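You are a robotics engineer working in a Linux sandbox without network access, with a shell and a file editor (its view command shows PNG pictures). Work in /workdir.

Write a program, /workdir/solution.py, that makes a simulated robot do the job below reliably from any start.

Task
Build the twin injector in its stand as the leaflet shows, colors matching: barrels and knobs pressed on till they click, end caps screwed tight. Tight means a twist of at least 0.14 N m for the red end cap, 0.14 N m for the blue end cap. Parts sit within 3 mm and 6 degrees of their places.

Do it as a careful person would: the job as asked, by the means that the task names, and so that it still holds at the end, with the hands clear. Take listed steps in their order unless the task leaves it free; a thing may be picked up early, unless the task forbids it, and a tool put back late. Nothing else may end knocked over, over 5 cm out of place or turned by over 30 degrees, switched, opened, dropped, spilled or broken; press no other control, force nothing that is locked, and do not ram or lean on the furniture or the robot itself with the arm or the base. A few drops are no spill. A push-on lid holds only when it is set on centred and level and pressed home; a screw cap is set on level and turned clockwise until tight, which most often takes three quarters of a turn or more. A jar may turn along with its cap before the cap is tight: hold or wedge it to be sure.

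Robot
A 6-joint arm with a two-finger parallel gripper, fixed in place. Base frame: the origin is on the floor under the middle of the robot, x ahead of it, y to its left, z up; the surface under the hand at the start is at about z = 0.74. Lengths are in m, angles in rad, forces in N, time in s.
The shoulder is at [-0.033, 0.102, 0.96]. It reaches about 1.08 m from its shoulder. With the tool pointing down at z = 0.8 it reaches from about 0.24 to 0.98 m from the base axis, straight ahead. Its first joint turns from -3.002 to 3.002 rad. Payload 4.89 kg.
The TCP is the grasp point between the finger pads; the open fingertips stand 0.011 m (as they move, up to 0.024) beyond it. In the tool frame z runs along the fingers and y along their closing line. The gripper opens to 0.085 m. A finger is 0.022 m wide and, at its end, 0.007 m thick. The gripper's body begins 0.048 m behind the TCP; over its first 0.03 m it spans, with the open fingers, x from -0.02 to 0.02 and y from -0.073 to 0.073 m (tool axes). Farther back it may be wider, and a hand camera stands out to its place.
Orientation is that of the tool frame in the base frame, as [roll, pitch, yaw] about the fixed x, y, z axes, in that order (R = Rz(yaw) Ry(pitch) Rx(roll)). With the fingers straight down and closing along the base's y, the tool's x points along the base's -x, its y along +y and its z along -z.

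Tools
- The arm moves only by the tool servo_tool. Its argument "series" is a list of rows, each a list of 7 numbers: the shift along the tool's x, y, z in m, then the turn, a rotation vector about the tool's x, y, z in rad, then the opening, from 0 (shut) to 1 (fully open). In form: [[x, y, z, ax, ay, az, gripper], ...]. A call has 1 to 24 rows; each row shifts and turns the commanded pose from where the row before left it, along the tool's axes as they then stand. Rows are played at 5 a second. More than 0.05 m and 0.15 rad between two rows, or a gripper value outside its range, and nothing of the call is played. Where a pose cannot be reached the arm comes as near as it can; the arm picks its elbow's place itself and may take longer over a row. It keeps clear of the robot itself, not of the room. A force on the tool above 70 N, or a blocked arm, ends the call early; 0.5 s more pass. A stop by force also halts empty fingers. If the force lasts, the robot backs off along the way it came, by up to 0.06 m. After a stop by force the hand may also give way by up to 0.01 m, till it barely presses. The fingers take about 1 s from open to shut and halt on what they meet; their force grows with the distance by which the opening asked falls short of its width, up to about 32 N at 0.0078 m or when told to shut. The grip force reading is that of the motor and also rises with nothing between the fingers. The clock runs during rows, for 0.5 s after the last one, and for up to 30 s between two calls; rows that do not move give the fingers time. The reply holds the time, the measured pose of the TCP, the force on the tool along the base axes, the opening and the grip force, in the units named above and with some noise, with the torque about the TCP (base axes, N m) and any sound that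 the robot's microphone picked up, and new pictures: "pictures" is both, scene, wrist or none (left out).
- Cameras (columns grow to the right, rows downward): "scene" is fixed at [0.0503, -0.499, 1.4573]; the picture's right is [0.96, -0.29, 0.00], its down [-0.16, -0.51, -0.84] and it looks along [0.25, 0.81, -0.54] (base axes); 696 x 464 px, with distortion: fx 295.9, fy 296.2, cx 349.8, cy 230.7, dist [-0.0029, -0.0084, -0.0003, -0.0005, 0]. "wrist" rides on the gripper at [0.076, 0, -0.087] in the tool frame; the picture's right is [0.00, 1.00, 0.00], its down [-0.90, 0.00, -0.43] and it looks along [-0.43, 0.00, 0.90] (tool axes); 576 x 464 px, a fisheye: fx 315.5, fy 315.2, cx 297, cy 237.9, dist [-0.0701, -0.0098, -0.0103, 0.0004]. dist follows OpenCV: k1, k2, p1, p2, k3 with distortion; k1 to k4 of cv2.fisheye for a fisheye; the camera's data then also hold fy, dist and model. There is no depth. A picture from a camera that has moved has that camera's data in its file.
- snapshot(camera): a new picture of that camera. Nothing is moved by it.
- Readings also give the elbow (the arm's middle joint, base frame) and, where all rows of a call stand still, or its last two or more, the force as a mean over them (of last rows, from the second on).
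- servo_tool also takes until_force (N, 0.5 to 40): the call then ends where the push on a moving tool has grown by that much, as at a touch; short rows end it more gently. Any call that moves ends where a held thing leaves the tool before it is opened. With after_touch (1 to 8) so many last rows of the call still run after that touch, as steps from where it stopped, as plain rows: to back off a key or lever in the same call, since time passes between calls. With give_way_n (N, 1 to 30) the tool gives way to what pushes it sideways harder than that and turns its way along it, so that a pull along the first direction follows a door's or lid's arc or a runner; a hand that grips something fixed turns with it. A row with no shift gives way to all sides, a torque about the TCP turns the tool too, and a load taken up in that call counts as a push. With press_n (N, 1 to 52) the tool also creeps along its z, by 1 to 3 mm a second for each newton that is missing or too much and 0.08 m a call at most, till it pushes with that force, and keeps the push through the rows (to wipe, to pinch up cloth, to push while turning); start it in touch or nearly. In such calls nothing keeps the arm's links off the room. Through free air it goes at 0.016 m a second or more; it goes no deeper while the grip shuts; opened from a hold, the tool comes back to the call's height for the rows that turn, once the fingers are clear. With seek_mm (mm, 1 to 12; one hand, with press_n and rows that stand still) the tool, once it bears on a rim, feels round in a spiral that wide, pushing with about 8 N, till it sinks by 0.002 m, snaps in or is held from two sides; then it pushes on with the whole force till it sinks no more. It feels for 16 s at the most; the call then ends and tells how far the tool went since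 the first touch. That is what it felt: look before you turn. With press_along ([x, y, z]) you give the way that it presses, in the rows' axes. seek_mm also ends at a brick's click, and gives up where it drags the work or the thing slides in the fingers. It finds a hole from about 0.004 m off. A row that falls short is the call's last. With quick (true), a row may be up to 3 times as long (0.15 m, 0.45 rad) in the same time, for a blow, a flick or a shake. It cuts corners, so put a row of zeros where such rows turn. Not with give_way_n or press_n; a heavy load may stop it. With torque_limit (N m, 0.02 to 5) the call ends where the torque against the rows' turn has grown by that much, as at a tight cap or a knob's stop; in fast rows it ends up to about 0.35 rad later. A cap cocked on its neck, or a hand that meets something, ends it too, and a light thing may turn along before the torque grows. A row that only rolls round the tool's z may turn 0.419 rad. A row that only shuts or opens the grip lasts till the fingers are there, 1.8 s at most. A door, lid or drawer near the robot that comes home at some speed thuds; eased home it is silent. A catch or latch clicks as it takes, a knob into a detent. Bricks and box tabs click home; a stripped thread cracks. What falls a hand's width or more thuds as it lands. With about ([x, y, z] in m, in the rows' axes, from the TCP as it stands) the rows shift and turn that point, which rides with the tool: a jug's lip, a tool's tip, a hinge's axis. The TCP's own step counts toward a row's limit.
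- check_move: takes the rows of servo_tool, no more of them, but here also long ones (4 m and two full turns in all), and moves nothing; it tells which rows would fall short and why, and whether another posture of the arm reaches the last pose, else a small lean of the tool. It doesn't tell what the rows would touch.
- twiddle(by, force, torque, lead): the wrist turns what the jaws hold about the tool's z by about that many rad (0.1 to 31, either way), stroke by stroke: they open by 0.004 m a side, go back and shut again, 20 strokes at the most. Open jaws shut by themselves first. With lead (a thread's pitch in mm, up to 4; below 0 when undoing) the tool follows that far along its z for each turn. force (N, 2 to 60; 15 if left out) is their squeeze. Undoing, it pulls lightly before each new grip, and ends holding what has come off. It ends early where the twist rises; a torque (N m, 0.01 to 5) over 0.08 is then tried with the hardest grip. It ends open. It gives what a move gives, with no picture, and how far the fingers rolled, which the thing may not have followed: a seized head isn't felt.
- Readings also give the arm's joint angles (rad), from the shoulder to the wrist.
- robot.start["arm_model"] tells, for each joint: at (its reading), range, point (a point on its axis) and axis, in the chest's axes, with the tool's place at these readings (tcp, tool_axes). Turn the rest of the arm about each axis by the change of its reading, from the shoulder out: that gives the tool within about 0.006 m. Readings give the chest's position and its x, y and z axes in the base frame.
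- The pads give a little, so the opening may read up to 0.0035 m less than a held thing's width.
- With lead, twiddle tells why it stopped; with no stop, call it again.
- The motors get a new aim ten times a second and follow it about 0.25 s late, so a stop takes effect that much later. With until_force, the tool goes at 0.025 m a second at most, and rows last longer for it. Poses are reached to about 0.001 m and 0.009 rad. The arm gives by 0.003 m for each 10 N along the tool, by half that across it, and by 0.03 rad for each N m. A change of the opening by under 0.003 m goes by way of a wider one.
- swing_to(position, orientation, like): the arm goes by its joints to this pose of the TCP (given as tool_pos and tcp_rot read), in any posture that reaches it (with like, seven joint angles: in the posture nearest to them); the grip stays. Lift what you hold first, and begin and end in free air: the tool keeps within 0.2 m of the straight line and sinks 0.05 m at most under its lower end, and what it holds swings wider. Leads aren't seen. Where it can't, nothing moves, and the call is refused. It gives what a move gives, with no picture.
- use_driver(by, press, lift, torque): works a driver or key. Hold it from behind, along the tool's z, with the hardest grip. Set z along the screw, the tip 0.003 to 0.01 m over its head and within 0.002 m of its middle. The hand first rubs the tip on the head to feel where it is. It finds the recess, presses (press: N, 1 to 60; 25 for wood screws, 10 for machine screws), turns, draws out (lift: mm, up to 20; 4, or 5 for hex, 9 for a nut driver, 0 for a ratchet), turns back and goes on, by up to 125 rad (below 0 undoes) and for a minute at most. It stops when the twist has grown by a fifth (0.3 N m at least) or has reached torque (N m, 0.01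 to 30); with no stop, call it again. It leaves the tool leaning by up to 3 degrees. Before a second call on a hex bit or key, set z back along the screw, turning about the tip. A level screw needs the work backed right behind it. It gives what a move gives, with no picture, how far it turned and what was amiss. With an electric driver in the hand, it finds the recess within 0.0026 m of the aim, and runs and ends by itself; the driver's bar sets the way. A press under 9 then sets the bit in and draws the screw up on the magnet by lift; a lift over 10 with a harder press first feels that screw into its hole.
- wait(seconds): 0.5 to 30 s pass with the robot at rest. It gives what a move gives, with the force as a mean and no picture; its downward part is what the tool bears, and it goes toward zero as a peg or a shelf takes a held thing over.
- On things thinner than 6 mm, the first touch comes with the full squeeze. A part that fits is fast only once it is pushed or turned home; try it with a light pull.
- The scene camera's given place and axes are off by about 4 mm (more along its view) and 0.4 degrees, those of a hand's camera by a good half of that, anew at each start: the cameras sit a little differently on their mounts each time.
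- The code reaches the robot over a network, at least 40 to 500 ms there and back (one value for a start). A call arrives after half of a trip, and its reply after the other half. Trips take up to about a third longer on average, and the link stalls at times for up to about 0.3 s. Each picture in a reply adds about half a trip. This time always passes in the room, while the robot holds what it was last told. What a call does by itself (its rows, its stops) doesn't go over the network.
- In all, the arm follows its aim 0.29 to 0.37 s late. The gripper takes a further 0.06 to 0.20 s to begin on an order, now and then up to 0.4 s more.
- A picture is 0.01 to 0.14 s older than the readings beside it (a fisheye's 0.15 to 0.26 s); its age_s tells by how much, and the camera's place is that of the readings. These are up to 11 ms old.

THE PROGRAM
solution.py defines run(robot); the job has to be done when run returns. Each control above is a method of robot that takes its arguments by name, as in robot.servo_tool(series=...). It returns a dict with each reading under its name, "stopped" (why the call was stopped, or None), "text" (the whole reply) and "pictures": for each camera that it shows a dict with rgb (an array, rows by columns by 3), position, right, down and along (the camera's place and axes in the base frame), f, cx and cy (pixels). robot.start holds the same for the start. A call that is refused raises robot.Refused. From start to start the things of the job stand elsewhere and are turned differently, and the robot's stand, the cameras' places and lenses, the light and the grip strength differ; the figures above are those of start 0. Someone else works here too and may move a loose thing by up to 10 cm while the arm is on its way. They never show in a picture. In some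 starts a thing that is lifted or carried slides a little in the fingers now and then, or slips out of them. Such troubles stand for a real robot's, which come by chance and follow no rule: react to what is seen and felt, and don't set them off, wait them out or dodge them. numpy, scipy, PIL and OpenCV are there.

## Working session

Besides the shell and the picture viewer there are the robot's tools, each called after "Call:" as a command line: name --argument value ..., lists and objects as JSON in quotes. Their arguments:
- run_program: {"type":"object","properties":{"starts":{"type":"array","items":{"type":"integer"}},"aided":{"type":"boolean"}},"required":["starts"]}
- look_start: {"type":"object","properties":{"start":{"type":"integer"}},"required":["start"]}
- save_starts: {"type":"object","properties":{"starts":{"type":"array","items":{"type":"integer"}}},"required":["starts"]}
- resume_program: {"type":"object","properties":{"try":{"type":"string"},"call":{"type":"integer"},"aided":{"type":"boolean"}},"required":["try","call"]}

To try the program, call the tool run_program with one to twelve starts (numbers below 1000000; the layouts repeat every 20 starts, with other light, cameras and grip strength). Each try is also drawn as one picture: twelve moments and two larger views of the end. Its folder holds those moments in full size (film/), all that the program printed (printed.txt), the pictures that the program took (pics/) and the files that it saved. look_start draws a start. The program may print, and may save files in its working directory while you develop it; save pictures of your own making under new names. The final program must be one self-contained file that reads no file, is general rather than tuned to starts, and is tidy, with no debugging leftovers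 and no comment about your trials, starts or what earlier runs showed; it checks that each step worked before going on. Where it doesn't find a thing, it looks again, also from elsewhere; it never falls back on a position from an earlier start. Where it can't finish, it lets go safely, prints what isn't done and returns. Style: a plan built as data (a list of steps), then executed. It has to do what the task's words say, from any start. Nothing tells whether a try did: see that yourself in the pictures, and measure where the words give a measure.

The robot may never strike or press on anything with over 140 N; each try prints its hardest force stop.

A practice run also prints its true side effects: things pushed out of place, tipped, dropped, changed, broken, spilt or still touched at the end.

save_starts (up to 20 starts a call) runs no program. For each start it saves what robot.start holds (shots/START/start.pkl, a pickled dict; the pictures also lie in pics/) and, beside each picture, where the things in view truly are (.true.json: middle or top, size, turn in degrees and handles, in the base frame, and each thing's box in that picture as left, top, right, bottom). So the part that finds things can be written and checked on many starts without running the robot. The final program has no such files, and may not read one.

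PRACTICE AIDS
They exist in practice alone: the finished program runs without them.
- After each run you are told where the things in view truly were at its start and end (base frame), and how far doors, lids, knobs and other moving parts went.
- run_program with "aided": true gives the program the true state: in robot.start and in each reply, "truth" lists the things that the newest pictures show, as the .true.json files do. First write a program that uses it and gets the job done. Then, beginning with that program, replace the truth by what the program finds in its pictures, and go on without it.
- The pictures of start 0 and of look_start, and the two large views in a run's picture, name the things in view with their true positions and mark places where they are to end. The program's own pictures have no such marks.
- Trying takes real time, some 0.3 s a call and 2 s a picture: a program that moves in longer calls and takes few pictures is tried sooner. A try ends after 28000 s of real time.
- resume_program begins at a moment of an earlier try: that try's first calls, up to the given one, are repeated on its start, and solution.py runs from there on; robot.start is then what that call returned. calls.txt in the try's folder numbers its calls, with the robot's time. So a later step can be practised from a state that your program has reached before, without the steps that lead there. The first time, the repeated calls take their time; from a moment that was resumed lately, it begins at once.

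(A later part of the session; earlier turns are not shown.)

```bash
cd /workdir; cat src/50_arm.py src/60_plan.py src/70_scene.py; cat devtail.py
```

```text
# ---------------------------------------------------------------- the arm

OPEN = 0.085
GIVE = 0.3 * MM


class Trouble(Exception):
    """Something went otherwise than planned."""


class NoWay(Trouble):
    """The arm cannot get there."""


class Stuck(Exception):
    """The job cannot be finished."""


class Chain:
    """The arm's joints: which poses they reach, and where the links then are."""

    def __init__(self, start):
        model = start["arm_model"]
        chest = pose(start["chest position"], np.transpose(start["chest axes"]))
        moving = [i for i, (lo, hi) in enumerate(model["range"]) if hi > lo]
        self.zero, self.range = np.array(model["at"])[moving], np.array(model["range"])[moving]
        self.points = apply(chest, model["point"])[moving]
        self.axes = unit(np.array(model["axis"])[moving]) @ chest[:3, :3].T
        self.tool = chest @ pose(model["tcp"], Rotation.from_matrix(np.transpose(model["tool_axes"])).as_matrix())
        self.range += [0.12, -0.12]
        self.range[1:3, 0] = -0.15, 0.22
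        self.twists = np.array([pose(np.cross(p, a), np.cross(np.eye(3), a)) for p, a in zip(self.points, self.axes)])
        self.twists[:, 3, 3] = 0
        p, a = self.points, self.axes
        elbow, wrist = p[2] + a[1] * ((p[1] - p[2]) @ a[1]), p[4] + a[4] * ((self.tool[:3, 3] - p[4]) @ a[4])
        rods = [(1, p[1], elbow, 0.065), (1, elbow, p[2], 0.07), (2, p[2], p[3], 0.05),
                (3, p[3], p[4], 0.058), (4, p[4], wrist, 0.058)]
        self.balls = np.array([[link, radius, *centre, 1] for link, start, end, radius in rods
                               for centre in span(start, end, np.linalg.norm(end - start) / 0.025)])

    def bearing(self, point):
        return heading(point - self.points[0])

    def radius(self, point):
        return np.linalg.norm((point - self.points[0])[..., :2], axis=-1)

    def frames(self, q):
        """How each link has moved since the start, for rows of joint angles."""
        angles = (q - self.zero)[..., None, None]
        frames = np.eye(4) + np.sin(angles) * self.twists + (1 - np.cos(angles)) * (self.twists @ self.twists)
        for link in range(1, 6):
            frames[..., link, :, :] = frames[..., link - 1, :, :] @ frames[..., link, :, :]
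        return frames

    def forward(self, q):
        return self.frames(q)[:, -1] @ self.tool

    def links(self, q):
        """The centres and radii of balls that hold the arm's links."""
        return (self.frames(q)[self.balls[:, 0].astype(int), :3] @ self.balls[:, 2:, None])[..., 0], self.balls[:, 1]

    def solve(self, targets):
        """Joint angles for poses, in the posture that the arm starts in, and whether they reach them."""
        targets = np.array(targets)
        q = np.tile(self.zero, (len(targets), 1))
        swing = self.bearing(targets[:, :3, 3]) - self.bearing(self.tool[:3, 3])
        q[:, 0] += swing
        q[:, 5] += swing - heading(targets[:, :3, 1]) + heading(self.tool[:3, 1])
        for _ in range(20):
            frames = self.frames(q)
            T = frames[:, -1] @ self.tool
            error = np.hstack([targets[:, :3, 3] - T[:, :3, 3], rotvec(targets[:, :3, :3] @ T[:, :3, :3].swapaxes(1, 2))])
            if np.abs(error).max() < 1e-5:
                break
            axes = (frames[..., :3, :3] @ self.axes[..., None])[..., 0]
            points = (frames[..., :3, :3] @ self.points[..., None])[..., 0] + frames[..., :3, 3]
            J = np.concatenate([np.cross(axes, T[:, None, :3, 3] - points), axes], 2)
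            step = np.linalg.solve(J @ J.swapaxes(1, 2) + 1e-5 * np.eye(6), J @ error[..., None])[..., 0]
            q += step / np.maximum(1, np.abs(step).max(1, keepdims=True) / 0.4)
            q[:, 2] = np.maximum(q[:, 2], 0.15)
        q[:, 5] = wrap(q[:, 5])
        return q, (np.abs(error).max(1) < 3e-4) & ((q > self.range[:, 0]) & (q < self.range[:, 1])).all(1)


class Arm:
    """The robot's moves. aim: the pose that it is told to keep. pinched: the width that the fingers last shut on."""

    def __init__(self, robot):
        self.robot, self.reply = robot, robot.start
        self.aim, self.opening, self.pinched = self.pose, OPEN, OPEN
        self.holding = self.snapped = False

    @property
    def pose(self):
        return tool_pose(self.reply)

    @property
    def force(self):
        return np.array(self.reply.get("mean force", self.reply["force"]))

    def play(self, rows, **options):
        """Plays rows; tells whether a touch or twist that was asked for ended them."""
        series = [[*map(float, row), float(self.opening / OPEN)] for row in rows]
        self.reply = self.robot.servo_tool(series=series, **options)
        heard, stopped = str(self.reply.get("heard")), self.reply["stopped"]
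        self.snapped = "snap" in heard or self.snapped and "pop" not in heard
        if self.holding and self.reply["width"] < self.pinched - 4 * MM:
            self.holding, trouble = False, Trouble("the part has left the fingers")
        elif stopped and "asked" not in stopped:
            trouble = Trouble(stopped)
        elif any(key.startswith("out of reach") for key in self.reply):
            trouble = NoWay("a pose is out of the arm's reach")
        else:
            return bool(stopped)
        self.aim = self.pose
        raise trouble

    def follow(self, poses, still=0, pictures="none", **options):
        steps = [inv(a) @ b for a, b in zip([self.aim] + poses, poses)]
        rows = [np.r_[step[:3, 3], rotvec(step[:3, :3])] for step in steps] + [np.zeros(6)] * still
        for first in range(0, len(rows), 24):
            if self.play(rows[first:first + 24], pictures=pictures if first + 24 >= len(rows) else "none", **options):
                return True
        self.aim = poses[-1] if poses else self.aim
        if still >= 2 and np.linalg.norm(self.force) < 5 and not options:
            shift, turn = self.pose[:3, 3] - self.aim[:3, 3], rotvec(self.pose[:3, :3] @ self.aim[:3, :3].T)
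            self.aim = pose(self.aim[:3, 3] + shift - shift.clip(-0.7 * MM, 0.7 * MM),
                            rot(turn - turn.clip(-0.006, 0.006)) @ self.aim[:3, :3])
        return False

    def move(self, T, step=0.04, **options):
        return self.follow(between(self.aim, T, step), **options)

    def rise(self, by, **options):
        return self.move(shifted(self.aim, by * Z), **options)

    def lower(self, by, force):
        """Goes down gently; tells whether a touch ended it."""
        drop = self.aim[2, 3] - self.pose[2, 3]
        touched = self.rise(-by, step=4 * MM, until_force=force)
        if touched:
            self.aim = shifted(self.aim, (self.pose[2, 3] + drop - self.aim[2, 3]) * Z)
        return touched

    def centre(self, T, point=np.zeros(3)):
        """Goes to T, and nudges sideways till a point of the tool is where it should be."""
        self.move(T, still=2)
        for attempt in range(5):
            miss = (apply(T, point) - apply(self.pose, point)) * [1, 1, 0]
            if np.linalg.norm(miss) < (0.45 + 0.06 * attempt) * MM:
                break
            self.move(pose(self.aim[:3, 3] + 0.7 * miss, T[:3, :3]))

    def press(self, force, rows=8, roll=0.0, **options):
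        """Pushes straight down, rolling about the tool's z by so much in each row."""
        along = [float(c) for c in -self.aim[2, :3]]
        self.aim = self.aim @ pose(R=rot(rows * roll * Z))
        stopped = self.play([[0, 0, 0, 0, 0, roll]] * rows, press_n=float(force), press_along=along, **options)
        depth = self.pose[2, 3] - GIVE * max(0.0, self.reply["force"][2])
        self.aim = self.pose if stopped else shifted(self.aim, (depth - self.aim[2, 3]) * Z)
        return stopped

    def ease(self):
        """Backs off till the tool no longer pushes."""
        for _ in range(3):
            if self.force[2] > 1.5:
                self.rise(GIVE * self.force[2])

    def grip(self, opening, **options):
        self.opening, self.holding = min(opening, OPEN), False
        self.play([np.zeros(6)] * 2, **options)
        if opening == 0:
            self.pinched, self.holding = self.reply["width"], True


# ---------------------------------------------------------------- choosing holds and ways

MOST_LEAN = np.radians(53)
LEAST_GAP = 1.5 * MM
HEIGHTS = [0.07, 0.13, 0.185, 0.225, 0.265, 0.305, 0.345, 0.385]
OVER_ALL = 0.185


@dataclass(eq=False)
class Hold:
    """A way to hold a part: the tool's pose in the part's frame."""
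    grip: Grip
    tool: np.ndarray
    cost: float


@dataclass
class Stance:
    """The hand at a part: the part's pose, the fingers' opening, and how far the hand rises to be clear of it."""
    part: np.ndarray
    opening: float
    rise: float
    cost: float


@dataclass
class Transfer:
    thing: Thing
    hold: Hold
    source: Stance
    target: Stance
    cost: float


@lru_cache(maxsize=None)
def holds(kind):
    found = []
    for rank, grip in enumerate(kind.grips):
        depths = sorted({grip.depth, min(grip.depth, 8), 4, 1})
        for yaw, pitch, depth in itertools.product((0,) if kind.round else (0, np.pi),
                                                   np.radians(np.arange(-180, 180, 7.5)), depths):
            R = rot((grip.across - 1) * np.pi / 2 * X) @ hand_axes(yaw, pitch)
            tool = pose(np.array(grip.point) * MM + R[:, 2] * (depth * MM - fingertip(grip.width * MM)), R)
            cost = 0.2 * rank + 0.8 * (1 - depth / grip.depth) + 2.5 * min(abs(pitch), 0.4) + 0.1 * (pitch < 0)
            found.append(Hold(grip, tool, cost))
    return sorted(found, key=lambda hold: hold.cost)


def spun(T, count):
    """The same place, turned in even steps about the part's own axis."""
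    return [T @ pose(R=rot(2 * np.pi * i / count * Z)) for i in range(count)]


def spins(thing):
    """The poses that a thing may be taken to have; a round one lying has its y level in the first."""
    if not thing.kind.round:
        return [thing.pose]
    level = heading(thing.pose[2, :2]) if slant(thing.pose) % np.pi > 0.1 else 0.0
    return spun(thing.pose @ pose(R=rot(level * Z)), 36)


def raised(T, height, opening, load):
    """T raised till all of the hand and its load are that high."""
    low = min([hand(opening).lowest(T)] + ([load.shape.lowest(T @ load.pose)] if load else []))
    return shifted(T, max(0.0, height - low) * Z)


class Space:
    """What the arm must keep clear of."""

    def __init__(self, chain, things):
        clouds = [thing.skin for thing in things]
        for thing in things:
            if thing.kind.name == "leaflet":
                behind = pose(thing.pose[:3, 3], rot(heading(thing.pose[:3, 0]) * Z)) @ pose(0.22 * Y)
                clouds.append(apply(behind, WALL.skin))
        self.chain, self.trees = chain, [cKDTree(cloud) for cloud in clouds]

    def gaps(self, T, q, opening, load=None):
        """How near the arm, the hand and what it holds come to each thing."""
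        centres, radii = self.chain.links(q)
        bodies = [(hand(opening), T)] + ([(load.shape, T @ load.pose)] if load else [])
        gaps = [FAR]
        for tree in self.trees:
            gaps.append(min(FAR, (tree.query(centres, distance_upper_bound=0.07 + FAR)[0] - radii).min()))
            for shape, where in bodies:
                corners = apply(where, shape.corners)
                if outside(*np.maximum(tree.mins - corners.max(0), corners.min(0) - tree.maxes)) < FAR:
                    gaps[-1] = min(gaps[-1], shape.gap(where, tree.data))
        return np.array(gaps)

    def stance(self, shape, hold, parts, top=0.0, most_lean=MOST_LEAN):
        """The best of the part's poses to hold it at, if any will do. top: a height to rise clear of."""
        width = hold.grip.width * MM
        parts = np.array(parts)
        tools = parts @ hold.tool
        lean = np.arccos(np.clip(-tools[:, 2, 2], -1, 1))
        low = (tools[:, 2, :3] @ hand(width).corners.T).min(1) + tools[:, 2, 3]
        good = (lean < most_lean) & (low > BENCH + LEAST_GAP)
        if not good.any() or hand(width + 8 * MM).gap(hold.tool, shape.skin) < 2 * MM:
            return None
        parts, tools, lean, low = parts[good], tools[good], lean[good], low[good]
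        rises = np.array([max(45 * MM, shape.highest(part) + 28 * MM - z, top + 22 * MM - min(z, shape.lowest(part)))
                          for part, z in zip(parts, low)])
        q, reached = self.chain.solve([*tools, *(shifted(T, rise * Z) for T, rise in zip(tools, rises))])
        q, reached = q.reshape(2, -1, 6), reached.reshape(2, -1).all(0)
        costs = 0.5 * lean + 2 * lean ** 4 + 0.06 * np.abs(q[0, :, 5]) + 1.5 * soft(q[:, :, 2].min(0), 0.45, 0.2)
        best = None
        for i in sorted(np.flatnonzero(reached), key=lambda i: costs[i]):
            for spare, extra in ((16 * MM, 0.0), (8 * MM, 0.3)):
                if best and costs[i] + extra >= best.cost:
                    break
                gaps = np.minimum(self.gaps(tools[i], q[0, i], width + spare),
                                  self.gaps(shifted(tools[i], rises[i] * Z), q[1, i], width + spare))
                cost = costs[i] + extra + (soft(gaps, 25 * MM, 0) ** 2 + 2 * soft(gaps, 6 * MM, 0)).sum()
                if gaps.min() > LEAST_GAP and not (best and best.cost <= cost):
                    best = Stance(parts[i], width + spare, rises[i], cost)
                if gaps.min() > 12 * MM:
                    break
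        return best

    def transfer(self, thing, targets, top=0.0, most_lean=MOST_LEAN):
        """The best way to take a thing and set it at one of the targets, if there is one."""
        best, least, sources = None, np.inf, spins(thing)
        for hold in holds(thing.kind):
            if best and hold.cost + least > best.cost:
                break
            if (np.array(targets)[:, 2, :3] @ hold.tool[:3, 2]).min() > -np.cos(most_lean):
                continue
            source = self.stance(thing.shape, hold, sources)
            target = source and self.stance(thing.shape, hold, targets, top, most_lean)
            if target:
                cost, least = hold.cost + source.cost + target.cost, min(least, 0.7 * (source.cost + target.cost))
                if not best or cost < best.cost:
                    best = Transfer(thing, hold, source, target, cost)
        return best

    def lifted(self, T, height, opening, load):
        """T raised till all of the hand and its load are that high, and drawn in or out till the arm reaches it."""
        top, outward = raised(T, height, opening, load), toward(self.chain.bearing(T[:3, 3]))
        options = [shifted(top, 0.015 * steps * outward) for steps in sorted(range(-26, 13), key=abs)]
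        return options[self.chain.solve(options)[1].argmax()]

    def climb(self, T, height, opening, load):
        """Poses from T to the lifted one, straight up as far as the arm reaches."""
        top = self.lifted(T, height, opening, load)
        straight = between(T, shifted(T, (top[2, 3] - T[2, 3]) * Z), 0.03)
        straight = straight[:np.append(self.chain.solve(straight)[1], False).argmin()]
        return straight + between(([T] + straight)[-1], top, 0.04)

    def gaps_along(self, poses, opening, load):
        """The least gap to each thing on a way."""
        return np.min([self.gaps(T, q, opening, load) for T, q in zip(poses, self.chain.solve(poses)[0])], 0)

    def across(self, a, b):
        """Poses from a to b with the joints turning evenly."""
        q = self.chain.solve([a, b])[0]
        dense = self.chain.forward(np.linspace(*q, 41))
        shifts = np.linalg.norm(np.diff(dense[:, :3, 3], axis=0), axis=1)
        turns = np.linalg.norm(rotvec(dense[1:, :3, :3] @ dense[:-1, :3, :3].swapaxes(1, 2)), axis=1)
        return list(self.chain.forward(span(*q, 40 * max(shifts.max() / 0.04, turns.max() / 0.135)))[1:-1]) + [b]

    def route(self, start, goal, opening, load, floor):
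        """Three legs of poses: up, across and down; above the floor, and no higher than they need to be."""
        best, best_margin = None, -15 * MM
        near = np.linalg.norm(goal[:2, 3] - start[:2, 3]) < 0.08
        ends = [self.gaps_along([T], opening, load) for T in (start, goal)]
        for height in [0.0] * int(near) + [height for height in HEIGHTS if height >= floor]:
            up, down = (self.climb(T, BENCH + height, opening, load) for T in (start, goal))
            across = [raised(T, BENCH + height, opening, load) for T in self.across(up[-1], down[-1])]
            legs = [up, across, down[::-1] + [goal]]
            margin = min((self.gaps_along(leg, opening, load) - 0.7 * allowed).min()
                         for leg, allowed in zip(legs, (ends[0], FAR if height else np.minimum(*ends), ends[1])))
            if margin >= 0:
                return legs
            if margin > best_margin:
                best, best_margin = legs, margin
        if not best:
            raise NoWay("there is no clear way for the arm")
        return best


# ---------------------------------------------------------------- knowing the bench

SURVEY = ([(0.48, 1.06, -0.15, bearing) for bearing in (-45, -15, 15, 45, 70)]
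          + [(0.68, 1.08, 0.2, bearing) for bearing in (58, 32, 6, -20, -45)])
WORKPLACE = (0.55, 0.05), 0.85
ROUND_ABOUT = [(-1.2, 0.15, 0.34), (0.0, -0.45, 0.30), (1.2, 0.15, 0.34)]
SEEN = 0.3


class Scene:
    """The things on the bench, the kinds that are missing (wanted), the held part (load) and the looks at them."""

    def __init__(self, robot):
        self.arm, self.chain, self.optics = Arm(robot), Chain(robot.start), Optics()
        self.things, self.load, self.room = [], None, np.zeros((0, 3))
        self.wanted = [kind for kind in KINDS.values() for _ in range(kind.count)]
        self.variation = itertools.cycle((0.0, 0.0, 1.0, -1.0, 0.5, -0.5))

    def named(self, name):
        return [thing for thing in self.things if thing.kind.name == name]

    def besides(self, thing):
        return [other for other in self.things if other is not thing]

    def space(self, without=None):
        return Space(self.chain, self.besides(without))

    def lose(self, thing):
        self.things = self.besides(thing)
        self.wanted.append(thing.kind)

    def add(self, thing):
        self.things.append(thing)
        self.wanted.remove(thing.kind)
        note("found", thing.kind.name, thing.pose)

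    def view(self):
        return View(self.arm.reply, self.optics)

    def look(self, T, opening=OPEN):
        """Takes the hand to T by a clear way, for a view. Empty fingers take the opening once they are up."""
        arm, load = self.arm, self.load
        width = round(load.width if load else max(opening, arm.opening), 3)
        floor = 0.0 if load and not self.wanted else OVER_ALL
        up, across, down = self.space().route(arm.aim, T, width, load, floor)
        if not load and opening != arm.opening:
            arm.follow(up)
            arm.opening, up = opening, []
        arm.follow(up + across + down, still=2, pictures="wrist")
        return self.view()

    def tour(self, poses):
        """Readings with a picture from those of the poses that the hand can get to, or from above them."""
        replies, space, load = [], self.space(), self.load
        width = round(load.width if load else OPEN, 3)
        for T in poses:
            options = [space.lifted(T, BENCH + height, width, load) for height in (0.19, 0.24, 0.29, 0.34)]
            clear = [T for T, reached in zip(options, self.chain.solve(options)[1])
                     if reached and space.gaps_along([T], width, load).min() > 25 * MM]
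            with suppress(NoWay):
                if clear:
                    self.look(clear[0])
                    replies.append(self.arm.reply)
        return replies

    def over_bench(self):
        base, change = self.chain.points[0] * [1, 1, 0], next(self.variation)
        return self.tour([pose(base + radius * toward(np.radians(bearing + 9 * change)) + z * Z,
                               hand_axes(np.radians(bearing + 40 * change), lean))
                          for radius, z, lean, bearing in SURVEY])

    def round_about(self, point):
        view, change, poses = View(self.arm.robot.start, self.optics), next(self.variation), []
        camera = inv(view.tool) @ view.given
        for yaw, lean, distance in ROUND_ABOUT:
            R = hand_axes(self.chain.bearing(point) + yaw + 0.5 * change, lean)
            poses.append(pose(point - R @ apply(camera, distance * Z), R))
        return self.tour(poses)

    def views(self, replies):
        return [View(reply, self.optics).past(self.load) for reply in replies]

    def survey(self):
        """Looks over the whole bench, measures the camera's mount, and finds the things."""
        replies = self.over_bench()
        self.optics.learn_color(replies)
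        views = self.views(replies)
        volume = Volume(views, *WORKPLACE)
        inland = ndimage.distance_transform_edt(volume.bench) * CELL > 0.09
        self.room = volume.grid[::5, ::5][(inland & ndimage.binary_erosion(volume.bare, iterations=12))[::5, ::5]]
        self.discover(volume, views, ("leaflet", "stand"))
        middle = self.stand().middle
        views += self.views(self.round_about(middle))
        self.optics.mount = calibrate(views, middle)[:6]
        note("optics", self.optics)
        for view in views:
            view.mount(self.optics.mount)
        self.check(self.things, views)
        self.discover(volume, views, KINDS)

    def check(self, things, views):
        """Corrects the places of those things that the views show well, and gives up those that are gone."""
        for thing in things:
            near = [view for view in views if np.linalg.norm(view.eye - thing.middle) < 0.6]
            if any(view.sees(thing.skin).mean() > 0.7 for view in near):
                result = locate(thing.kind, thing.pose, views, self.besides(thing))
                note("check", thing.kind.name, result, thing.pose)
                if result.support > SEEN:
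                    thing.pose = result.pose
                elif result.count > 30 and thing.shape is not LEAFLET:
                    self.lose(thing)

    def discover(self, volume, views, names, inspected=False):
        for name in names:
            kinds = [kind for kind in self.wanted if kind.name == name]
            for thing in search(kinds[0], len(kinds), volume, views, self.things) if kinds else []:
                thing.inspected = inspected
                self.add(thing)

    def inspect(self, point):
        """Looks round a place on the bench: at what is known there, and for what is missing."""
        point = np.r_[point[:2], BENCH + 0.02]
        views = self.views(self.round_about(point))
        self.check([t for t in self.things if np.linalg.norm((t.middle - point)[:2]) < 0.25], views)
        if self.wanted:
            self.discover(Volume(views, point, 0.3), views, KINDS, inspected=True)

    def seek(self, name):
        """The things of that name; if none is known, the whole bench is searched from changing places."""
        for _ in range(3):
            if not self.named(name):
                views = self.views(self.over_bench())
                self.check(self.things, views)
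                self.discover(Volume(views, *WORKPLACE), views, KINDS)
            if not self.named(name) and self.named("stand"):
                self.inspect(self.stand().middle)
        if not self.named(name):
            raise Stuck(f"the {name} is not in sight")
        return self.named(name)

    def stand(self):
        """The stand, with all that is built on it so far."""
        return self.seek("stand")[0]

    def free_spots(self, thing, count=3):
        """Places on the bench with room all round, near the thing and easy to reach."""
        obstacles = cKDTree(np.concatenate([other.skin[:, :2] for other in self.besides(thing)]))
        room = obstacles.query(self.room[:, :2])[0]
        costs = (0.5 * np.linalg.norm(self.room - thing.middle, axis=1) + 8 * np.maximum(0.15 - room, 0)
                 + 40 * (self.chain.radius(self.room) - 0.6) ** 2)
        costs[room < 0.085] = np.inf
        spots = []
        while len(spots) < count and np.isfinite(costs).any():
            spots.append(self.room[costs.argmin()].astype(float))
            costs[np.linalg.norm(self.room - spots[-1], axis=1) < 0.12] = np.inf
        return spots


# ---- development only
import pickle, time, traceback, json
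np.set_printoptions(precision=1, suppress=True, linewidth=200)
_LOG, _OUT, _EXTRA = [], [], {"loads": []}
_MOST = globals().get('_MOST', 750)
def _say(*a):
    _OUT.append(f"[{len(_LOG)}] " + " ".join(str(x) for x in a))
def _p(T): return f"{T[:3,3]*1e3} t{np.degrees(slant(T)):.1f} y{np.degrees(heading(T[:3,0])):.1f}"
def _d(A, B):
    D = inv(B) @ A
    return f"d{(A[:3,3]-B[:3,3])*1e3} r{rotvec(A[:3,:3]@B[:3,:3].T)*1e3}"
def note(tag, *a):
    if isinstance(tag, Kind): return _say("  cand", tag.name, f"{a[0]:.2f} s{a[1].support:.2f} n{a[1].count}", _p(a[1].pose))
    if tag == "optics": _EXTRA["optics"] = (a[0].mount, a[0].wood); return
    if tag == "load":
        _EXTRA["loads"].append((len(_LOG), a[0].kind.name, a[0].pose.copy(), a[0].grip.point, a[0].support))
        return _say(tag, a[0].kind.name, f"s{a[1].support:.2f}/{a[0].support:.2f} n{a[1].count}", _d(a[1].pose, a[2]))
    if tag in ("check", "target", "slid", "built"): return _say(tag, a[0], f"s{a[1].support:.2f} n{a[1].count}", _d(a[1].pose, a[2]))
    if tag == "stand": return _say(tag, f"s{a[0].support:.2f} n{a[0].count}", _d(a[0].pose, a[1]), _p(a[0].pose))
    if tag == "found": return _say(tag, a[0], _p(a[1]))
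    if tag == "transfer":
        t = a[2]
        return _say("== transfer", a[0], "final" if a[1] else "BENCH", t.hold.grip.point, f"h{t.hold.cost:.1f} c{t.cost:.1f}", "from", _p(t.source.part @ t.hold.tool), "to", _p(t.target.part @ t.hold.tool), round(t.source.opening*1e3), round(t.target.opening*1e3))
    _say(tag, *[np.round(x, 2) if isinstance(x, (float, list)) else x for x in a])
def _slim(r):
    r = dict(r); r.pop("text", None)
    if r.get("pictures"):
        r["pictures"] = {k: {**p, "rgb": cv2.imencode(".png", p["rgb"])[1].tobytes()} for k, p in r["pictures"].items() if k == "wrist"}
    return r
class _Spy:
    def __init__(s, robot): s.robot, s.start, s.Refused = robot, robot.start, robot.Refused
    def servo_tool(s, **kw):
        if len(_LOG) > _MOST: raise RuntimeError("call budget")
        r = s.robot.servo_tool(**kw); _LOG.append((kw, _slim(r)))
        o = {k: v for k, v in kw.items() if k not in ("series", "pictures", "press_along")}
        if o or r["stopped"] or "heard" in r or any(k.startswith("out of") for k in r):
            _say("     call", len(kw["series"]), o, np.array(r["tool_pos"])*1e3, "F", np.array(r["force"]), "Mz", r["moment"][2], "w", r["width"], (r["stopped"] or "")[:60], r.get("heard", ""), [v for k, v in r.items() if k.startswith("out of")] or "")
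        return r
_run, _print = run, print
def print(*a): _say("PRINT", *a); _print(len(_LOG), str(a[0])[:70])
def run(robot):
    t = time.process_time()
    try: _run(_Spy(robot))
    except Exception:
        _say(traceback.format_exc()); _print(traceback.format_exc()[-200:])
    finally:
        _print("calls", len(_LOG), "cpu", round(time.process_time() - t), "grip", max([r["grip_force"] for _, r in _LOG] + [0]))
        pickle.dump((_slim(robot.start), _LOG), open("log.pkl", "wb")); pickle.dump(_EXTRA, open("extra.pkl", "wb")); open("notes.txt", "w").write("\n".join(_OUT))
```

```bash
cd /workdir; cat nt.sh lg.py; for s in 0 7 9 13 17; do echo "--- $s"; ./nt.sh 020_start$s 24 45 170 | grep -v "cand\|check" | head -24; done
```

```text
#!/bin/bash
# nt.sh run from to : notes between call numbers
awk -v a=$2 -v b=$3 '{n=substr($1,2)+0} n>=a && n<=b' runs/$1/notes.txt | grep -v "  cand" | grep -v "^\[[0-9]*\] check" | sed -e "s/stopped in row \([0-9]*\): the force on the tool changed.*/STOP\1/; s/'until_force'/u/; s/'press_n'/p/; s/'torque_limit'/tq/; s/      call//" | cut -c1-${4:-150}
import pickle,sys,numpy as np,cv2
np.set_printoptions(precision=1,suppress=True,linewidth=220)
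def getlog(run):
    st,L=pickle.load(open(f'/workdir/runs/{run}/log.pkl','rb'))
    return st,L
def full(r):
    r=dict(r)
    if r.get('pictures'):
        r['pictures']={k:{**p,'rgb':cv2.imdecode(np.frombuffer(p['rgb'],np.uint8),-1)} for k,p in r['pictures'].items()}
    return r
if __name__=='__main__':
    st,L=getlog(sys.argv[1])
    for i in range(int(sys.argv[2]),int(sys.argv[3])+1):
        kw,r=L[i-1]
        o={k:v for k,v in kw.items() if k not in('series','pictures','press_along')}
        print(i,len(kw['series']),o or '',np.array(r['tool_pos'])*1e3,'F',np.array(r['force']),'mF',r.get('mean force',''),'M',r['moment'],'w',r['width'],'g',r['grip_force'],(r['stopped'] or '')[:50],r.get('heard',''),'PIC' if r.get('pictures') else '',f"t{r['time_s']}")
--- 0
[24] 18 {u: 6} [235.9 336.7 789.7] F [ 0.7 -1.7 -0.4] Mz -0.01 w 0.0592   
[27] target block s0.60 n483 d[-0.1  0.4  0. ] r[ 0.   0.  -7.3]
[29] load block s0.82/0.60 n486 d[ 0.3 -0.2 -0.7] r[0. 0. 0.]
[29] stand s0.69 n409 d[0.7 0.1 0. ] r[ 0.  -0.  -3.7] [618.2 187.1 740. ] t0.0 y141.4
[33] 5 {u: 4} [619.5 186.6 819.9] F [ 1.1  1.  -3.9] Mz 0.01 w 0.044 STOP4
[34] 8 {p: 5.0} [619.2 186.5 817.9] F [-0.5  0.4  1.8] Mz 0.02 w 0.044   
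[35] 3 {u: 4} [619.2 186.5 814.8] F [ 0.4  0.5 -2. ] Mz 0.01 w 0.044 STOP3
[36] 8 {p: 5.0} [619.1 186.7 814.7] F [-6.  -2.4  2.5] Mz 0.02 w 0.044   
[38] 2 {u: 4} [619.1 186.7 814.7] F [ 0.   0.3 -2.5] Mz 0.01 w 0.044 STOP2
[39] 8 {p: 5.0} [619.1 186.7 814.7] F [-2.1 -3.   0. ] Mz 0.08 w 0.044   
[39] sink 6.57
[41] load block s0.26/0.60 n488 d[-0.   0.  -0.2] r[-0. -0. -0.]
[41] slid block s0.84 n477 d[ 2.3 -1.6 -1. ] r[-52.1 -65.3  -0.2]
[41] stand s0.75 n389 d[-0.4 -0.1  0. ] r[-0.   0.  -2.3] [617.8 187.  740. ] t0.0 y141.2
[42] load block s0.82/0.84 n474 d[-0.  -0.1  0.1] r[-0. -0. -0.]
[42] stand s0.68 n377 d[ 0.2 -0.   0. ] r[ 0.  -0.   5.3] [618. 187. 740.] t0.0 y141.5
--- 7
[29] target block s0.77 n451 d[-0.6 -0.1  0. ] r[ 0.  -0.   0.5]
[31] load block s0.73/0.77 n456 d[-0.9  0.4 -0.1] r[-0.  0. -0.]
[31] stand s0.77 n397 d[0.  0.2 0. ] r[ 0.  -0.  -4.4] [603.2 392.8 740. ] t0.0 y-140.8
[35] 5 {u: 4} [601.6 392.3 817.5] F [-0.1  0.4 -4. ] Mz 0.03 w 0.0439 STOP4
[36] 8 {p: 5.0} [601.9 392.2 817.2] F [ 1.3  0.4 -0.6] Mz -0.12 w 0.0439   
[37] 3 {u: 4} [601.7 391.8 816.4] F [ 0.5 -2.  -4.9] Mz -0.12 w 0.0439 STOP3
[38] 8 {p: 5.0} [602.  392.1 815.5] F [ 2.6 -3.1  2.3] Mz 0.02 w 0.0439   
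[39] 3 {u: 4} [602.1 392.2 814.9] F [ 0.7 -1.8 -4.1] Mz -0.11 w 0.0439 STOP3
[40] 8 {p: 5.0} [602.6 392.  813. ] F [ 1.7 -3.   1. ] Mz 0.08 w 0.0439   
[41] 2 {u: 4} [602.5 391.9 812.3] F [ 2.8 -3.  -5.3] Mz 0.17 w 0.0439 STOP2
[42] 8 {p: 5.0} [602.2 391.9 812. ] F [ 6.2 -3.5 -0.6] Mz 0.24 w 0.0439   
[43] 2 {u: 4} [602.2 391.9 812.1] F [ 2.9 -2.3 -3.4] Mz 0.03 w 0.0439 STOP2
[44] 8 {p: 5.0} [602.2 391.9 812.1] F [ 1.4 -3.1  0.6] Mz 0.01 w 0.0439   
[44] sink 5.23
--- 9
[26] load block s0.76/0.77 n424 d[-0.1 -0.7 -0.4] r[-0. -0. -0.]
[26] stand s0.70 n488 d[-0.2  0.4  0. ] r[-0.  -0.  -0.5] [742.8  74.4 740. ] t0.0 y109.6
[34] 5 {u: 4} [743.8  74.5 812.2] F [-0.3  0.3 -3.4] Mz 0.03 w 0.0441 STOP5
[35] 8 {p: 5.0} [743.7  74.5 812. ] F [-4.4  1.4  2.1] Mz 0.09 w 0.0441   
[37] 3 {u: 4} [743.5  74.6 811.9] F [-0.9 -1.2 -2.4] Mz 0.05 w 0.0441 STOP3
[38] 8 {p: 5.0} [743.6  74.5 811.9] F [-3.9  0.2  2.3] Mz 0.08 w 0.0441   
[38] sink 10.6
[40] load block s0.66/0.77 n423 d[ 0.2 -0.9 -0.3] r[0. 0. 0.]
[40] stand s0.77 n490 d[-0.1 -0.2  0. ] r[ 0.  -0.  -0.3] [742.7  74.2 740. ] t0.0 y109.6
[44] 5 {u: 4} [743.2  74.3 811.6] F [-0.5  0.  -4.8] Mz 0.03 w 0.0441 STOP4
[45] 8 {p: 5.0} [743.3  74.4 809.1] F [-3.6  1.3  0.1] Mz 0.05 w 0.0441   
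--- 13
[24] load block s0.72/0.57 n287 d[-0.7  0.8  0.2] r[-0.   0.  -0.1]
[24] stand s0.84 n381 d[-0.5  0.3  0. ] r[-0.   0.   3.1] [ 669.6 -244.5  740. ] t0.0 y-119.8
[32] 5 {u: 4} [ 663.1 -256.2  812.1] F [-0.1 -0.5 -3.5] Mz -0.03 w 0.044 STOP4
[33] 8 {p: 5.0} [ 662.9 -257.1  810.7] F [ 0.5 -2.7  0.6] Mz 0.0 w 0.044   
[34] 3 {u: 4} [ 663.  -257.   803.8] F [ 0.9  0.  -2.5] Mz -0.07 w 0.044 STOP3
[35] 8 {p: 5.0} [ 663.1 -257.   803.9] F [-2.6 -4.4  1.3] Mz -0.01 w 0.044   
[36] 1 {u: 4} [ 663.1 -257.1  803.8] F [-1.4 -0.5 -2.4] Mz 0.01 w 0.044 STOP1
[37] 8 {p: 5.0} [ 663.2 -256.9  803.9] F [-3.4 -3.8  1.8] Mz 0.01 w 0.044   
[37] sink 3.47
[39] stand s0.90 n433 d[ 0.3 -0.5  0. ] r[-0.   0.  -4.4] [ 669.9 -245.   740. ] t0.0 y-120.0
[39] built block s0.91 n511 d[-0.7  0.1 -0.3] r[-0.7  0.   0.9]
[39] found block [ 669.2 -244.9  759.7] t0.0 y-120.0
[39] == transfer red barrel final (0, 0, 91) h0.0 c0.0 from [626.1 147.7 840.3] t180.0 y180.0 to [ 687.9 -213.8  894.3] t180.0 y150.0 54 54
[41] target red barrel s0.86 n179 d[-0.3  0.4  0. ] r[ 0.  -0.  -0.1]
[43] 18 {u: 6} [626.4 149.2 841.7] F [-0.1  0.1 -0.3] Mz -0.01 w 0.0544   
--- 17
[25] target block s0.80 n469 d[-0.1  0.8  0. ] r[ 0.  -0.   0.3]
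[28] load block s0.65/0.80 n461 d[ 0.7 -0.   0. ] r[ 0.  0. -0.]
[28] stand s0.85 n409 d[ 0.7 -0.4  0. ] r[-0.  -0.  -4.2] [621.4 -51.9 740. ] t0.0 y133.9
[32] 5 {u: 4} [622.7 -51.1 813.3] F [ 0.6  0.  -1.6] Mz 0.02 w 0.0443 STOP4
[33] 8 {p: 5.0} [622.4 -50.8 813.2] F [-1.2 -0.6  2.2] Mz -0.07 w 0.0443   
[34] 3 {u: 4} [622.2 -50.8 813.1] F [-1.4 -1.1 -1.7] Mz -0.04 w 0.0443 STOP2
[35] 8 {p: 5.0} [622.3 -50.9 813.1] F [-3.2 -1.8  1.6] Mz -0.01 w 0.0443   
[35] sink 11.5
[37] load block s0.66/0.80 n474 d[ 0.5  0.2 -0.4] r[ 0.  0. -0.]
[37] stand s0.74 n413 d[-0.5  0.2  0. ] r[ 0.   0.  -2.8] [620.9 -51.7 740. ] t0.0 y133.8
[42] 5 {u: 4} [622.4 -52.3 812.9] F [-1.   0.2 -3.2] Mz 0.0 w 0.0443 STOP4
[43] 8 {p: 5.0} [621.9 -52.3 812.4] F [-2.1  0.5  1.5] Mz 0.06 w 0.0443   
[44] 3 {u: 4} [621.5 -52.3 806.4] F [-0.6  0.2 -3.6] Mz 0.03 w 0.0443 STOP3
[45] 8 {p: 5.0} [621.8 -52.  802. ] F [-5.3  1.8 -1.4] Mz 0.17 w 0.0443   
[45] sink 0.4
```

```bash
cd /workdir; python3 lg.py 020_start17 29 48 | cut -c1-200; echo; python3 lg.py 020_start9 31 50 | cut -c1-200; echo; python3 lg.py 020_start7 33 47 | cut -c1-200; cat tr.py; cat rv.py
```

```text
29 3  [620.1 -53.2 842.1] F [ 0.5  0.1 -3.2] mF  M [-0.01, -0.02, 0.01] w 0.0443 g 33.7    t128.5
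30 3  [620.3 -53.4 819.9] F [ 0.3  0.9 -3.1] mF [0.62, -0.17, -3.9] M [0.02, -0.01, 0.0] w 0.0443 g 33.0    t129.8
31 1  [622.  -52.5 819.5] F [ 0.   0.1 -2.8] mF  M [0.0, 0.02, 0.01] w 0.0443 g 33.7    t130.7
32 5 {'until_force': 4} [622.7 -51.1 813.3] F [ 0.6  0.  -1.6] mF  M [0.03, -0.01, 0.02] w 0.0443 g 33.5 stopped in row 4: the force on the tool changed by   t132.2
33 8 {'press_n': 5.0} [622.4 -50.8 813.2] F [-1.2 -0.6  2.2] mF [-0.63, -1.02, 1.35] M [0.09, -0.02, -0.07] w 0.0443 g 33.0    t134.5
34 3 {'until_force': 4} [622.2 -50.8 813.1] F [-1.4 -1.1 -1.7] mF  M [-0.01, -0.01, -0.04] w 0.0443 g 33.7 stopped in row 2: the force on the tool changed by   t135.6
35 8 {'press_n': 5.0} [622.3 -50.9 813.1] F [-3.2 -1.8  1.6] mF [-1.72, -0.8, 1.47] M [0.01, -0.08, -0.01] w 0.0443 g 33.7    t137.9
36 3  [623.1 -51.1 840.5] F [ 0.1  0.7 -4.3] mF  M [0.02, -0.01, 0.01] w 0.0443 g 32.9    t139.3
37 14  [ 581.6 -152.1  841.9] F [ 0.5 -0.4 -4.2] mF [0.16, 0.12, -3.72] M [0.0, 0.04, 0.01] w 0.0443 g 33.4   PIC t143.3
38 3  [621.5 -51.6 841.9] F [ 0.2  0.9 -3.7] mF  M [0.0, -0.01, 0.0] w 0.0443 g 34.0    t145.0
39 3  [620.2 -52.5 819.5] F [-0.4 -0.4 -3.4] mF [0.31, -0.04, -3.9] M [-0.03, 0.01, -0.01] w 0.0443 g 34.0    t146.3
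40 1  [619.7 -51.7 819.7] F [ 1.4  0.2 -2.7] mF  M [-0.01, -0.03, 0.01] w 0.0443 g 33.3    t147.3
41 1  [621.2 -51.9 819.5] F [ 0.2  0.4 -4.1] mF  M [-0.01, 0.0, -0.01] w 0.0443 g 33.4    t148.2
42 5 {'until_force': 4} [622.4 -52.3 812.9] F [-1.   0.2 -3.2] mF  M [-0.06, -0.01, 0.0] w 0.0443 g 33.8 stopped in row 4: the force on the tool changed by   t149.7
43 8 {'press_n': 5.0} [621.9 -52.3 812.4] F [-2.1  0.5  1.5] mF [-1.39, 0.2, 1.11] M [-0.02, -0.06, 0.06] w 0.0443 g 33.9    t152.0
44 3 {'until_force': 4} [621.5 -52.3 806.4] F [-0.6  0.2 -3.6] mF  M [-0.01, 0.04, 0.03] w 0.0443 g 33.2 stopped in row 3: the force on the tool changed by   t153.2
45 8 {'press_n': 5.0} [621.8 -52.  802. ] F [-5.3  1.8 -1.4] mF [-4.62, 1.28, -1.36] M [-0.03, 0.0, 0.17] w 0.0443 g 33.8    t155.5
46 2  [621.8 -52.  801.9] F [-0.6  0.5  0.7] mF [0.12, -0.03, -0.6] M [0.02, 0.0, 0.02] w 0.0595 g 0.0    t157.5
47 5  [621.  -52.4 857.3] F [ 1.  -0.3 -0.4] mF [-0.42, -0.01, 0.43] M [0.03, -0.02, 0.01] w 0.0595 g 0.1   PIC t159.2
48 4  [622.4 -53.5 945.8] F [-0.4 -0.9  0.3] mF  M [0.02, -0.03, 0.03] w 0.0595 g 0.1    t162.2

31 1  [742.8  74.8 820.2] F [ 0.   0.4 -3.5] mF  M [-0.01, -0.03, -0.03] w 0.0441 g 27.2    t131.2
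32 1  [743.9  74.5 819.9] F [ 0.3  0.4 -3.9] mF  M [0.01, 0.04, 0.0] w 0.0441 g 26.4    t132.2
33 1  [743.9  74.5 820. ] F [ 0.4  0.2 -3.4] mF  M [0.0, -0.01, -0.05] w 0.0441 g 26.7    t133.1
34 5 {'until_force': 4} [743.8  74.5 812.2] F [-0.3  0.3 -3.4] mF  M [0.06, 0.04, 0.03] w 0.0441 g 26.8 stopped in row 5: the force on the tool changed by   t134.7
35 8 {'press_n': 5.0} [743.7  74.5 812. ] F [-4.4  1.4  2.1] mF [-3.87, 0.84, 1.65] M [0.07, -0.03, 0.09] w 0.0441 g 27.0    t137.1
36 1  [743.8  74.5 812. ] F [-3.7  1.2  1.3] mF  M [-0.08, -0.11, -0.02] w 0.0441 g 26.9    t138.0
37 3 {'until_force': 4} [743.5  74.6 811.9] F [-0.9 -1.2 -2.4] mF  M [-0.01, -0.02, 0.05] w 0.0441 g 26.7 stopped in row 3: the force on the tool changed by   t139.2
38 8 {'press_n': 5.0} [743.6  74.5 811.9] F [-3.9  0.2  2.3] mF [-4.56, 0.65, 1.37] M [0.09, 0.01, 0.08] w 0.0441 g 26.8    t141.6
39 4  [744.7  75.1 840.5] F [-1.5 -0.6 -3.8] mF  M [-0.04, 0.0, 0.01] w 0.0441 g 26.4    t143.2
40 10  [821.3 150.8 841.7] F [ 0.6  0.4 -3.1] mF [0.21, -0.18, -3.89] M [0.0, 0.01, 0.0] w 0.0441 g 26.4   PIC t146.3
41 3  [743.6  74.2 839. ] F [ 0.2 -0.5 -3. ] mF  M [-0.04, 0.07, 0.02] w 0.0441 g 26.9    t148.1
42 3  [744.6  74.4 817.1] F [-0.6 -0.9 -3.6] mF [0.09, -0.04, -3.65] M [0.02, 0.0, 0.0] w 0.0441 g 26.8    t149.5
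43 1  [743.1  74.1 818.1] F [ 0.2 -1.2 -3.5] mF  M [0.02, 0.02, -0.01] w 0.0441 g 26.7    t150.5
44 5 {'until_force': 4} [743.2  74.3 811.6] F [-0.5  0.  -4.8] mF  M [-0.02, -0.02, 0.03] w 0.0441 g 26.5 stopped in row 4: the force on the tool changed by   t152.0
45 8 {'press_n': 5.0} [743.3  74.4 809.1] F [-3.6  1.3  0.1] mF [-3.0, 1.02, 0.06] M [-0.17, -0.01, 0.05] w 0.0441 g 26.5    t154.4
46 2 {'until_force': 4} [743.4  74.6 802.8] F [-0.8  0.2 -4.1] mF  M [-0.01, 0.03, 0.05] w 0.0441 g 26.9 stopped in row 2: the force on the tool changed by   t155.7
47 8 {'press_n': 5.0} [743.3  74.4 801. ] F [ 1.2 -1.   1.7] mF [-0.54, -0.35, 0.84] M [0.18, 0.18, 0.08] w 0.0441 g 27.1    t158.1
48 2  [743.   74.5 800.9] F [0.9 0.1 0.4] mF [-0.19, 0.26, -0.6] M [-0.03, -0.01, -0.01] w 0.0597 g 0.1    t160.1
49 5  [743.5  74.  858.7] F [ 0.9 -0.1 -0.1] mF [-0.38, -0.08, 0.3] M [-0.01, 0.02, 0.0] w 0.0597 g 0.1   PIC t161.8
50 4  [743.7  75.1 945.9] F [-0.4 -0.3  0.4] mF  M [-0.03, -0.02, 0.01] w 0.0597 g 0.1    t164.8

33 3  [605.3 397.  826. ] F [-0.4  0.2 -3.3] mF [0.35, 0.07, -3.65] M [-0.01, 0.02, 0.01] w 0.0439 g 35.5    t151.5
34 1  [602.9 392.9 826.1] F [-0.5 -0.2 -3. ] mF  M [0.01, -0.02, -0.01] w 0.0439 g 35.5    t152.4
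35 5 {'until_force': 4} [601.6 392.3 817.5] F [-0.1  0.4 -4. ] mF  M [0.03, 0.0, 0.03] w 0.0439 g 35.4 stopped in row 4: the force on the tool changed by   t153.8
36 8 {'press_n': 5.0} [601.9 392.2 817.2] F [ 1.3  0.4 -0.6] mF [0.78, -0.31, 0.96] M [-0.14, 0.17, -0.12] w 0.0439 g 35.6    t156.2
37 3 {'until_force': 4} [601.7 391.8 816.4] F [ 0.5 -2.  -4.9] mF  M [-0.1, -0.02, -0.12] w 0.0439 g 35.4 stopped in row 3: the force on the tool changed by   t157.3
38 8 {'press_n': 5.0} [602.  392.1 815.5] F [ 2.6 -3.1  2.3] mF [1.77, -2.56, 1.28] M [-0.14, 0.22, 0.02] w 0.0439 g 35.2    t159.6
39 3 {'until_force': 4} [602.1 392.2 814.9] F [ 0.7 -1.8 -4.1] mF  M [-0.13, -0.01, -0.11] w 0.0439 g 35.7 stopped in row 3: the force on the tool changed by   t160.8
40 8 {'press_n': 5.0} [602.6 392.  813. ] F [ 1.7 -3.   1. ] mF [2.11, -3.54, 0.25] M [-0.07, 0.12, 0.08] w 0.0439 g 35.0    t163.1
41 2 {'until_force': 4} [602.5 391.9 812.3] F [ 2.8 -3.  -5.3] mF  M [-0.03, -0.08, 0.17] w 0.0439 g 35.6 stopped in row 2: the force on the tool changed by   t164.1
42 8 {'press_n': 5.0} [602.2 391.9 812. ] F [ 6.2 -3.5 -0.6] mF [4.99, -3.44, 0.86] M [-0.13, -0.15, 0.24] w 0.0439 g 34.6    t166.4
43 2 {'until_force': 4} [602.2 391.9 812.1] F [ 2.9 -2.3 -3.4] mF  M [0.0, -0.08, 0.03] w 0.0439 g 35.5 stopped in row 2: the force on the tool changed by   t167.4
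44 8 {'press_n': 5.0} [602.2 391.9 812.1] F [ 1.4 -3.1  0.6] mF [1.62, -2.58, 1.4] M [-0.22, -0.03, 0.01] w 0.0439 g 35.4    t169.8
45 2  [602.1 391.8 812.1] F [-1.3 -0.3 -0.1] mF [-0.06, 0.07, -0.37] M [0.0, 0.01, 0.01] w 0.0597 g 0.0    t171.7
46 5  [601.8 393.2 857.8] F [0.1 0.3 0.4] mF [-0.1, -0.21, 0.08] M [-0.03, 0.01, -0.03] w 0.0597 g 0.0   PIC t173.4
47 4  [601.9 390.6 933.7] F [ 0.7 -0.8  0.1] mF  M [0.01, 0.0, -0.02] w 0.0597 g 0.0    t176.4
# tr.py RUN from to names... : truth changes of named things
import lg,sys,numpy as np
st,L=lg.getlog(sys.argv[1]); last={}
for i in range(int(sys.argv[2]),min(len(L),int(sys.argv[3]))+1):
    r=L[i-1][1]; out=[]
    for t in r.get('truth',[]) if r.get('pictures') else []:
        if any(n in t['name'] for n in sys.argv[4:]):
            v=(t['name'][:8],tuple(round(c*1e3) for c in t['centre']),t['yaw'],t['tilt'])
            if v not in last: out.append(f"{v[0]}{v[1]} y{v[2]:.0f} t{v[3]}")
            last[v]=1
    if out: print(i,' | '.join(out))
# helpers: views from a logged run
from dev import *
import dev,lg,re
dev.note=lambda *a:None
def optics_of(run,L):
    f=f'runs/{run}/opt.pkl'
    try: return Optics(*pickle.load(open(f'runs/{run}/extra.pkl','rb'))['optics'])
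    except Exception: pass
    try: return Optics(*pickle.load(open(f,'rb')))
    except Exception: pass
    A=[lg.full(r) for _,r in L[:28] if r.get('pictures')][:13]
    o=Optics(); o.learn_color(A[:10]); vs=[View(r,o) for r in A]
    st=[t for r in A for t in r.get('truth',[]) if t['name']=='injector stand']
    mid=np.array(st[0]['centre']) if st else np.array(A[-2]['tool_pos'])
    o.mount=calibrate(vs,mid)[:6]; pickle.dump((o.mount,o.wood),open(f,'wb')); return o
class Run:
    def __init__(s,run): s.run=run; s.st,s.L=lg.getlog(run); s.o=optics_of(run,s.L)
    def reply(s,i): return lg.full(s.L[i-1][1])
    def view(s,i): return View(s.reply(i),s.o)
    def truth(s,i,name): return [t for t in s.L[i-1][1].get('truth',[]) if name in t['name']]
    def pics(s,a,b): return [i for i in range(a,min(b,len(s.L))+1) if s.L[i-1][1].get('pictures')]
```

```bash
cd /workdir; ls ex; cat mk.py mkex.py
```

```text
base.py
m1.py
m2.py
m3.py
m4.py
m5.py
m6.py
q1.py
import glob,sys,re
src=''.join(open(f).read() for f in sorted(glob.glob('/workdir/src/[0-9]*.py')))
if len(sys.argv)>1 and sys.argv[1]=='final':
    src=''.join(l for l in src.splitlines(True) if 'note(' not in l)
else:
    if len(sys.argv)>1: src+='\n\n'+open(sys.argv[1]).read()
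    src+=open('/workdir/devtail.py').read()
compile(src,'solution.py','exec'); open('/workdir/solution.py','w').write(src); print(len(src.splitlines()),'lines')
import sys,glob
from dev import *
s=int(sys.argv[2]);A,B,T,_=survey(s);o=Optics();o.learn_color(A);c=pickle.load(open('cal.pkl','rb'))[s]
src=''.join(open(f).read() for f in sorted(glob.glob('src/[123]*.py')))
K={}
for x in T:
    if x['name'] in NAMES: K.setdefault(x['name'],[]).append([x['centre'][0],x['centre'][1],0.7392,x['yaw']])
src+=f"\nMOUNT={c[:6].tolist()}\nWOODC={o.wood.tolist()}\nKNOWN={K}\n"+"def known(n,i=0):\n    x=KNOWN[n][i]; return pose(x[:3],rot(np.radians(x[3])*Z))\n"+open('ex/base.py').read()+open(sys.argv[1]).read()
open('solution.py','w').write(src)
```

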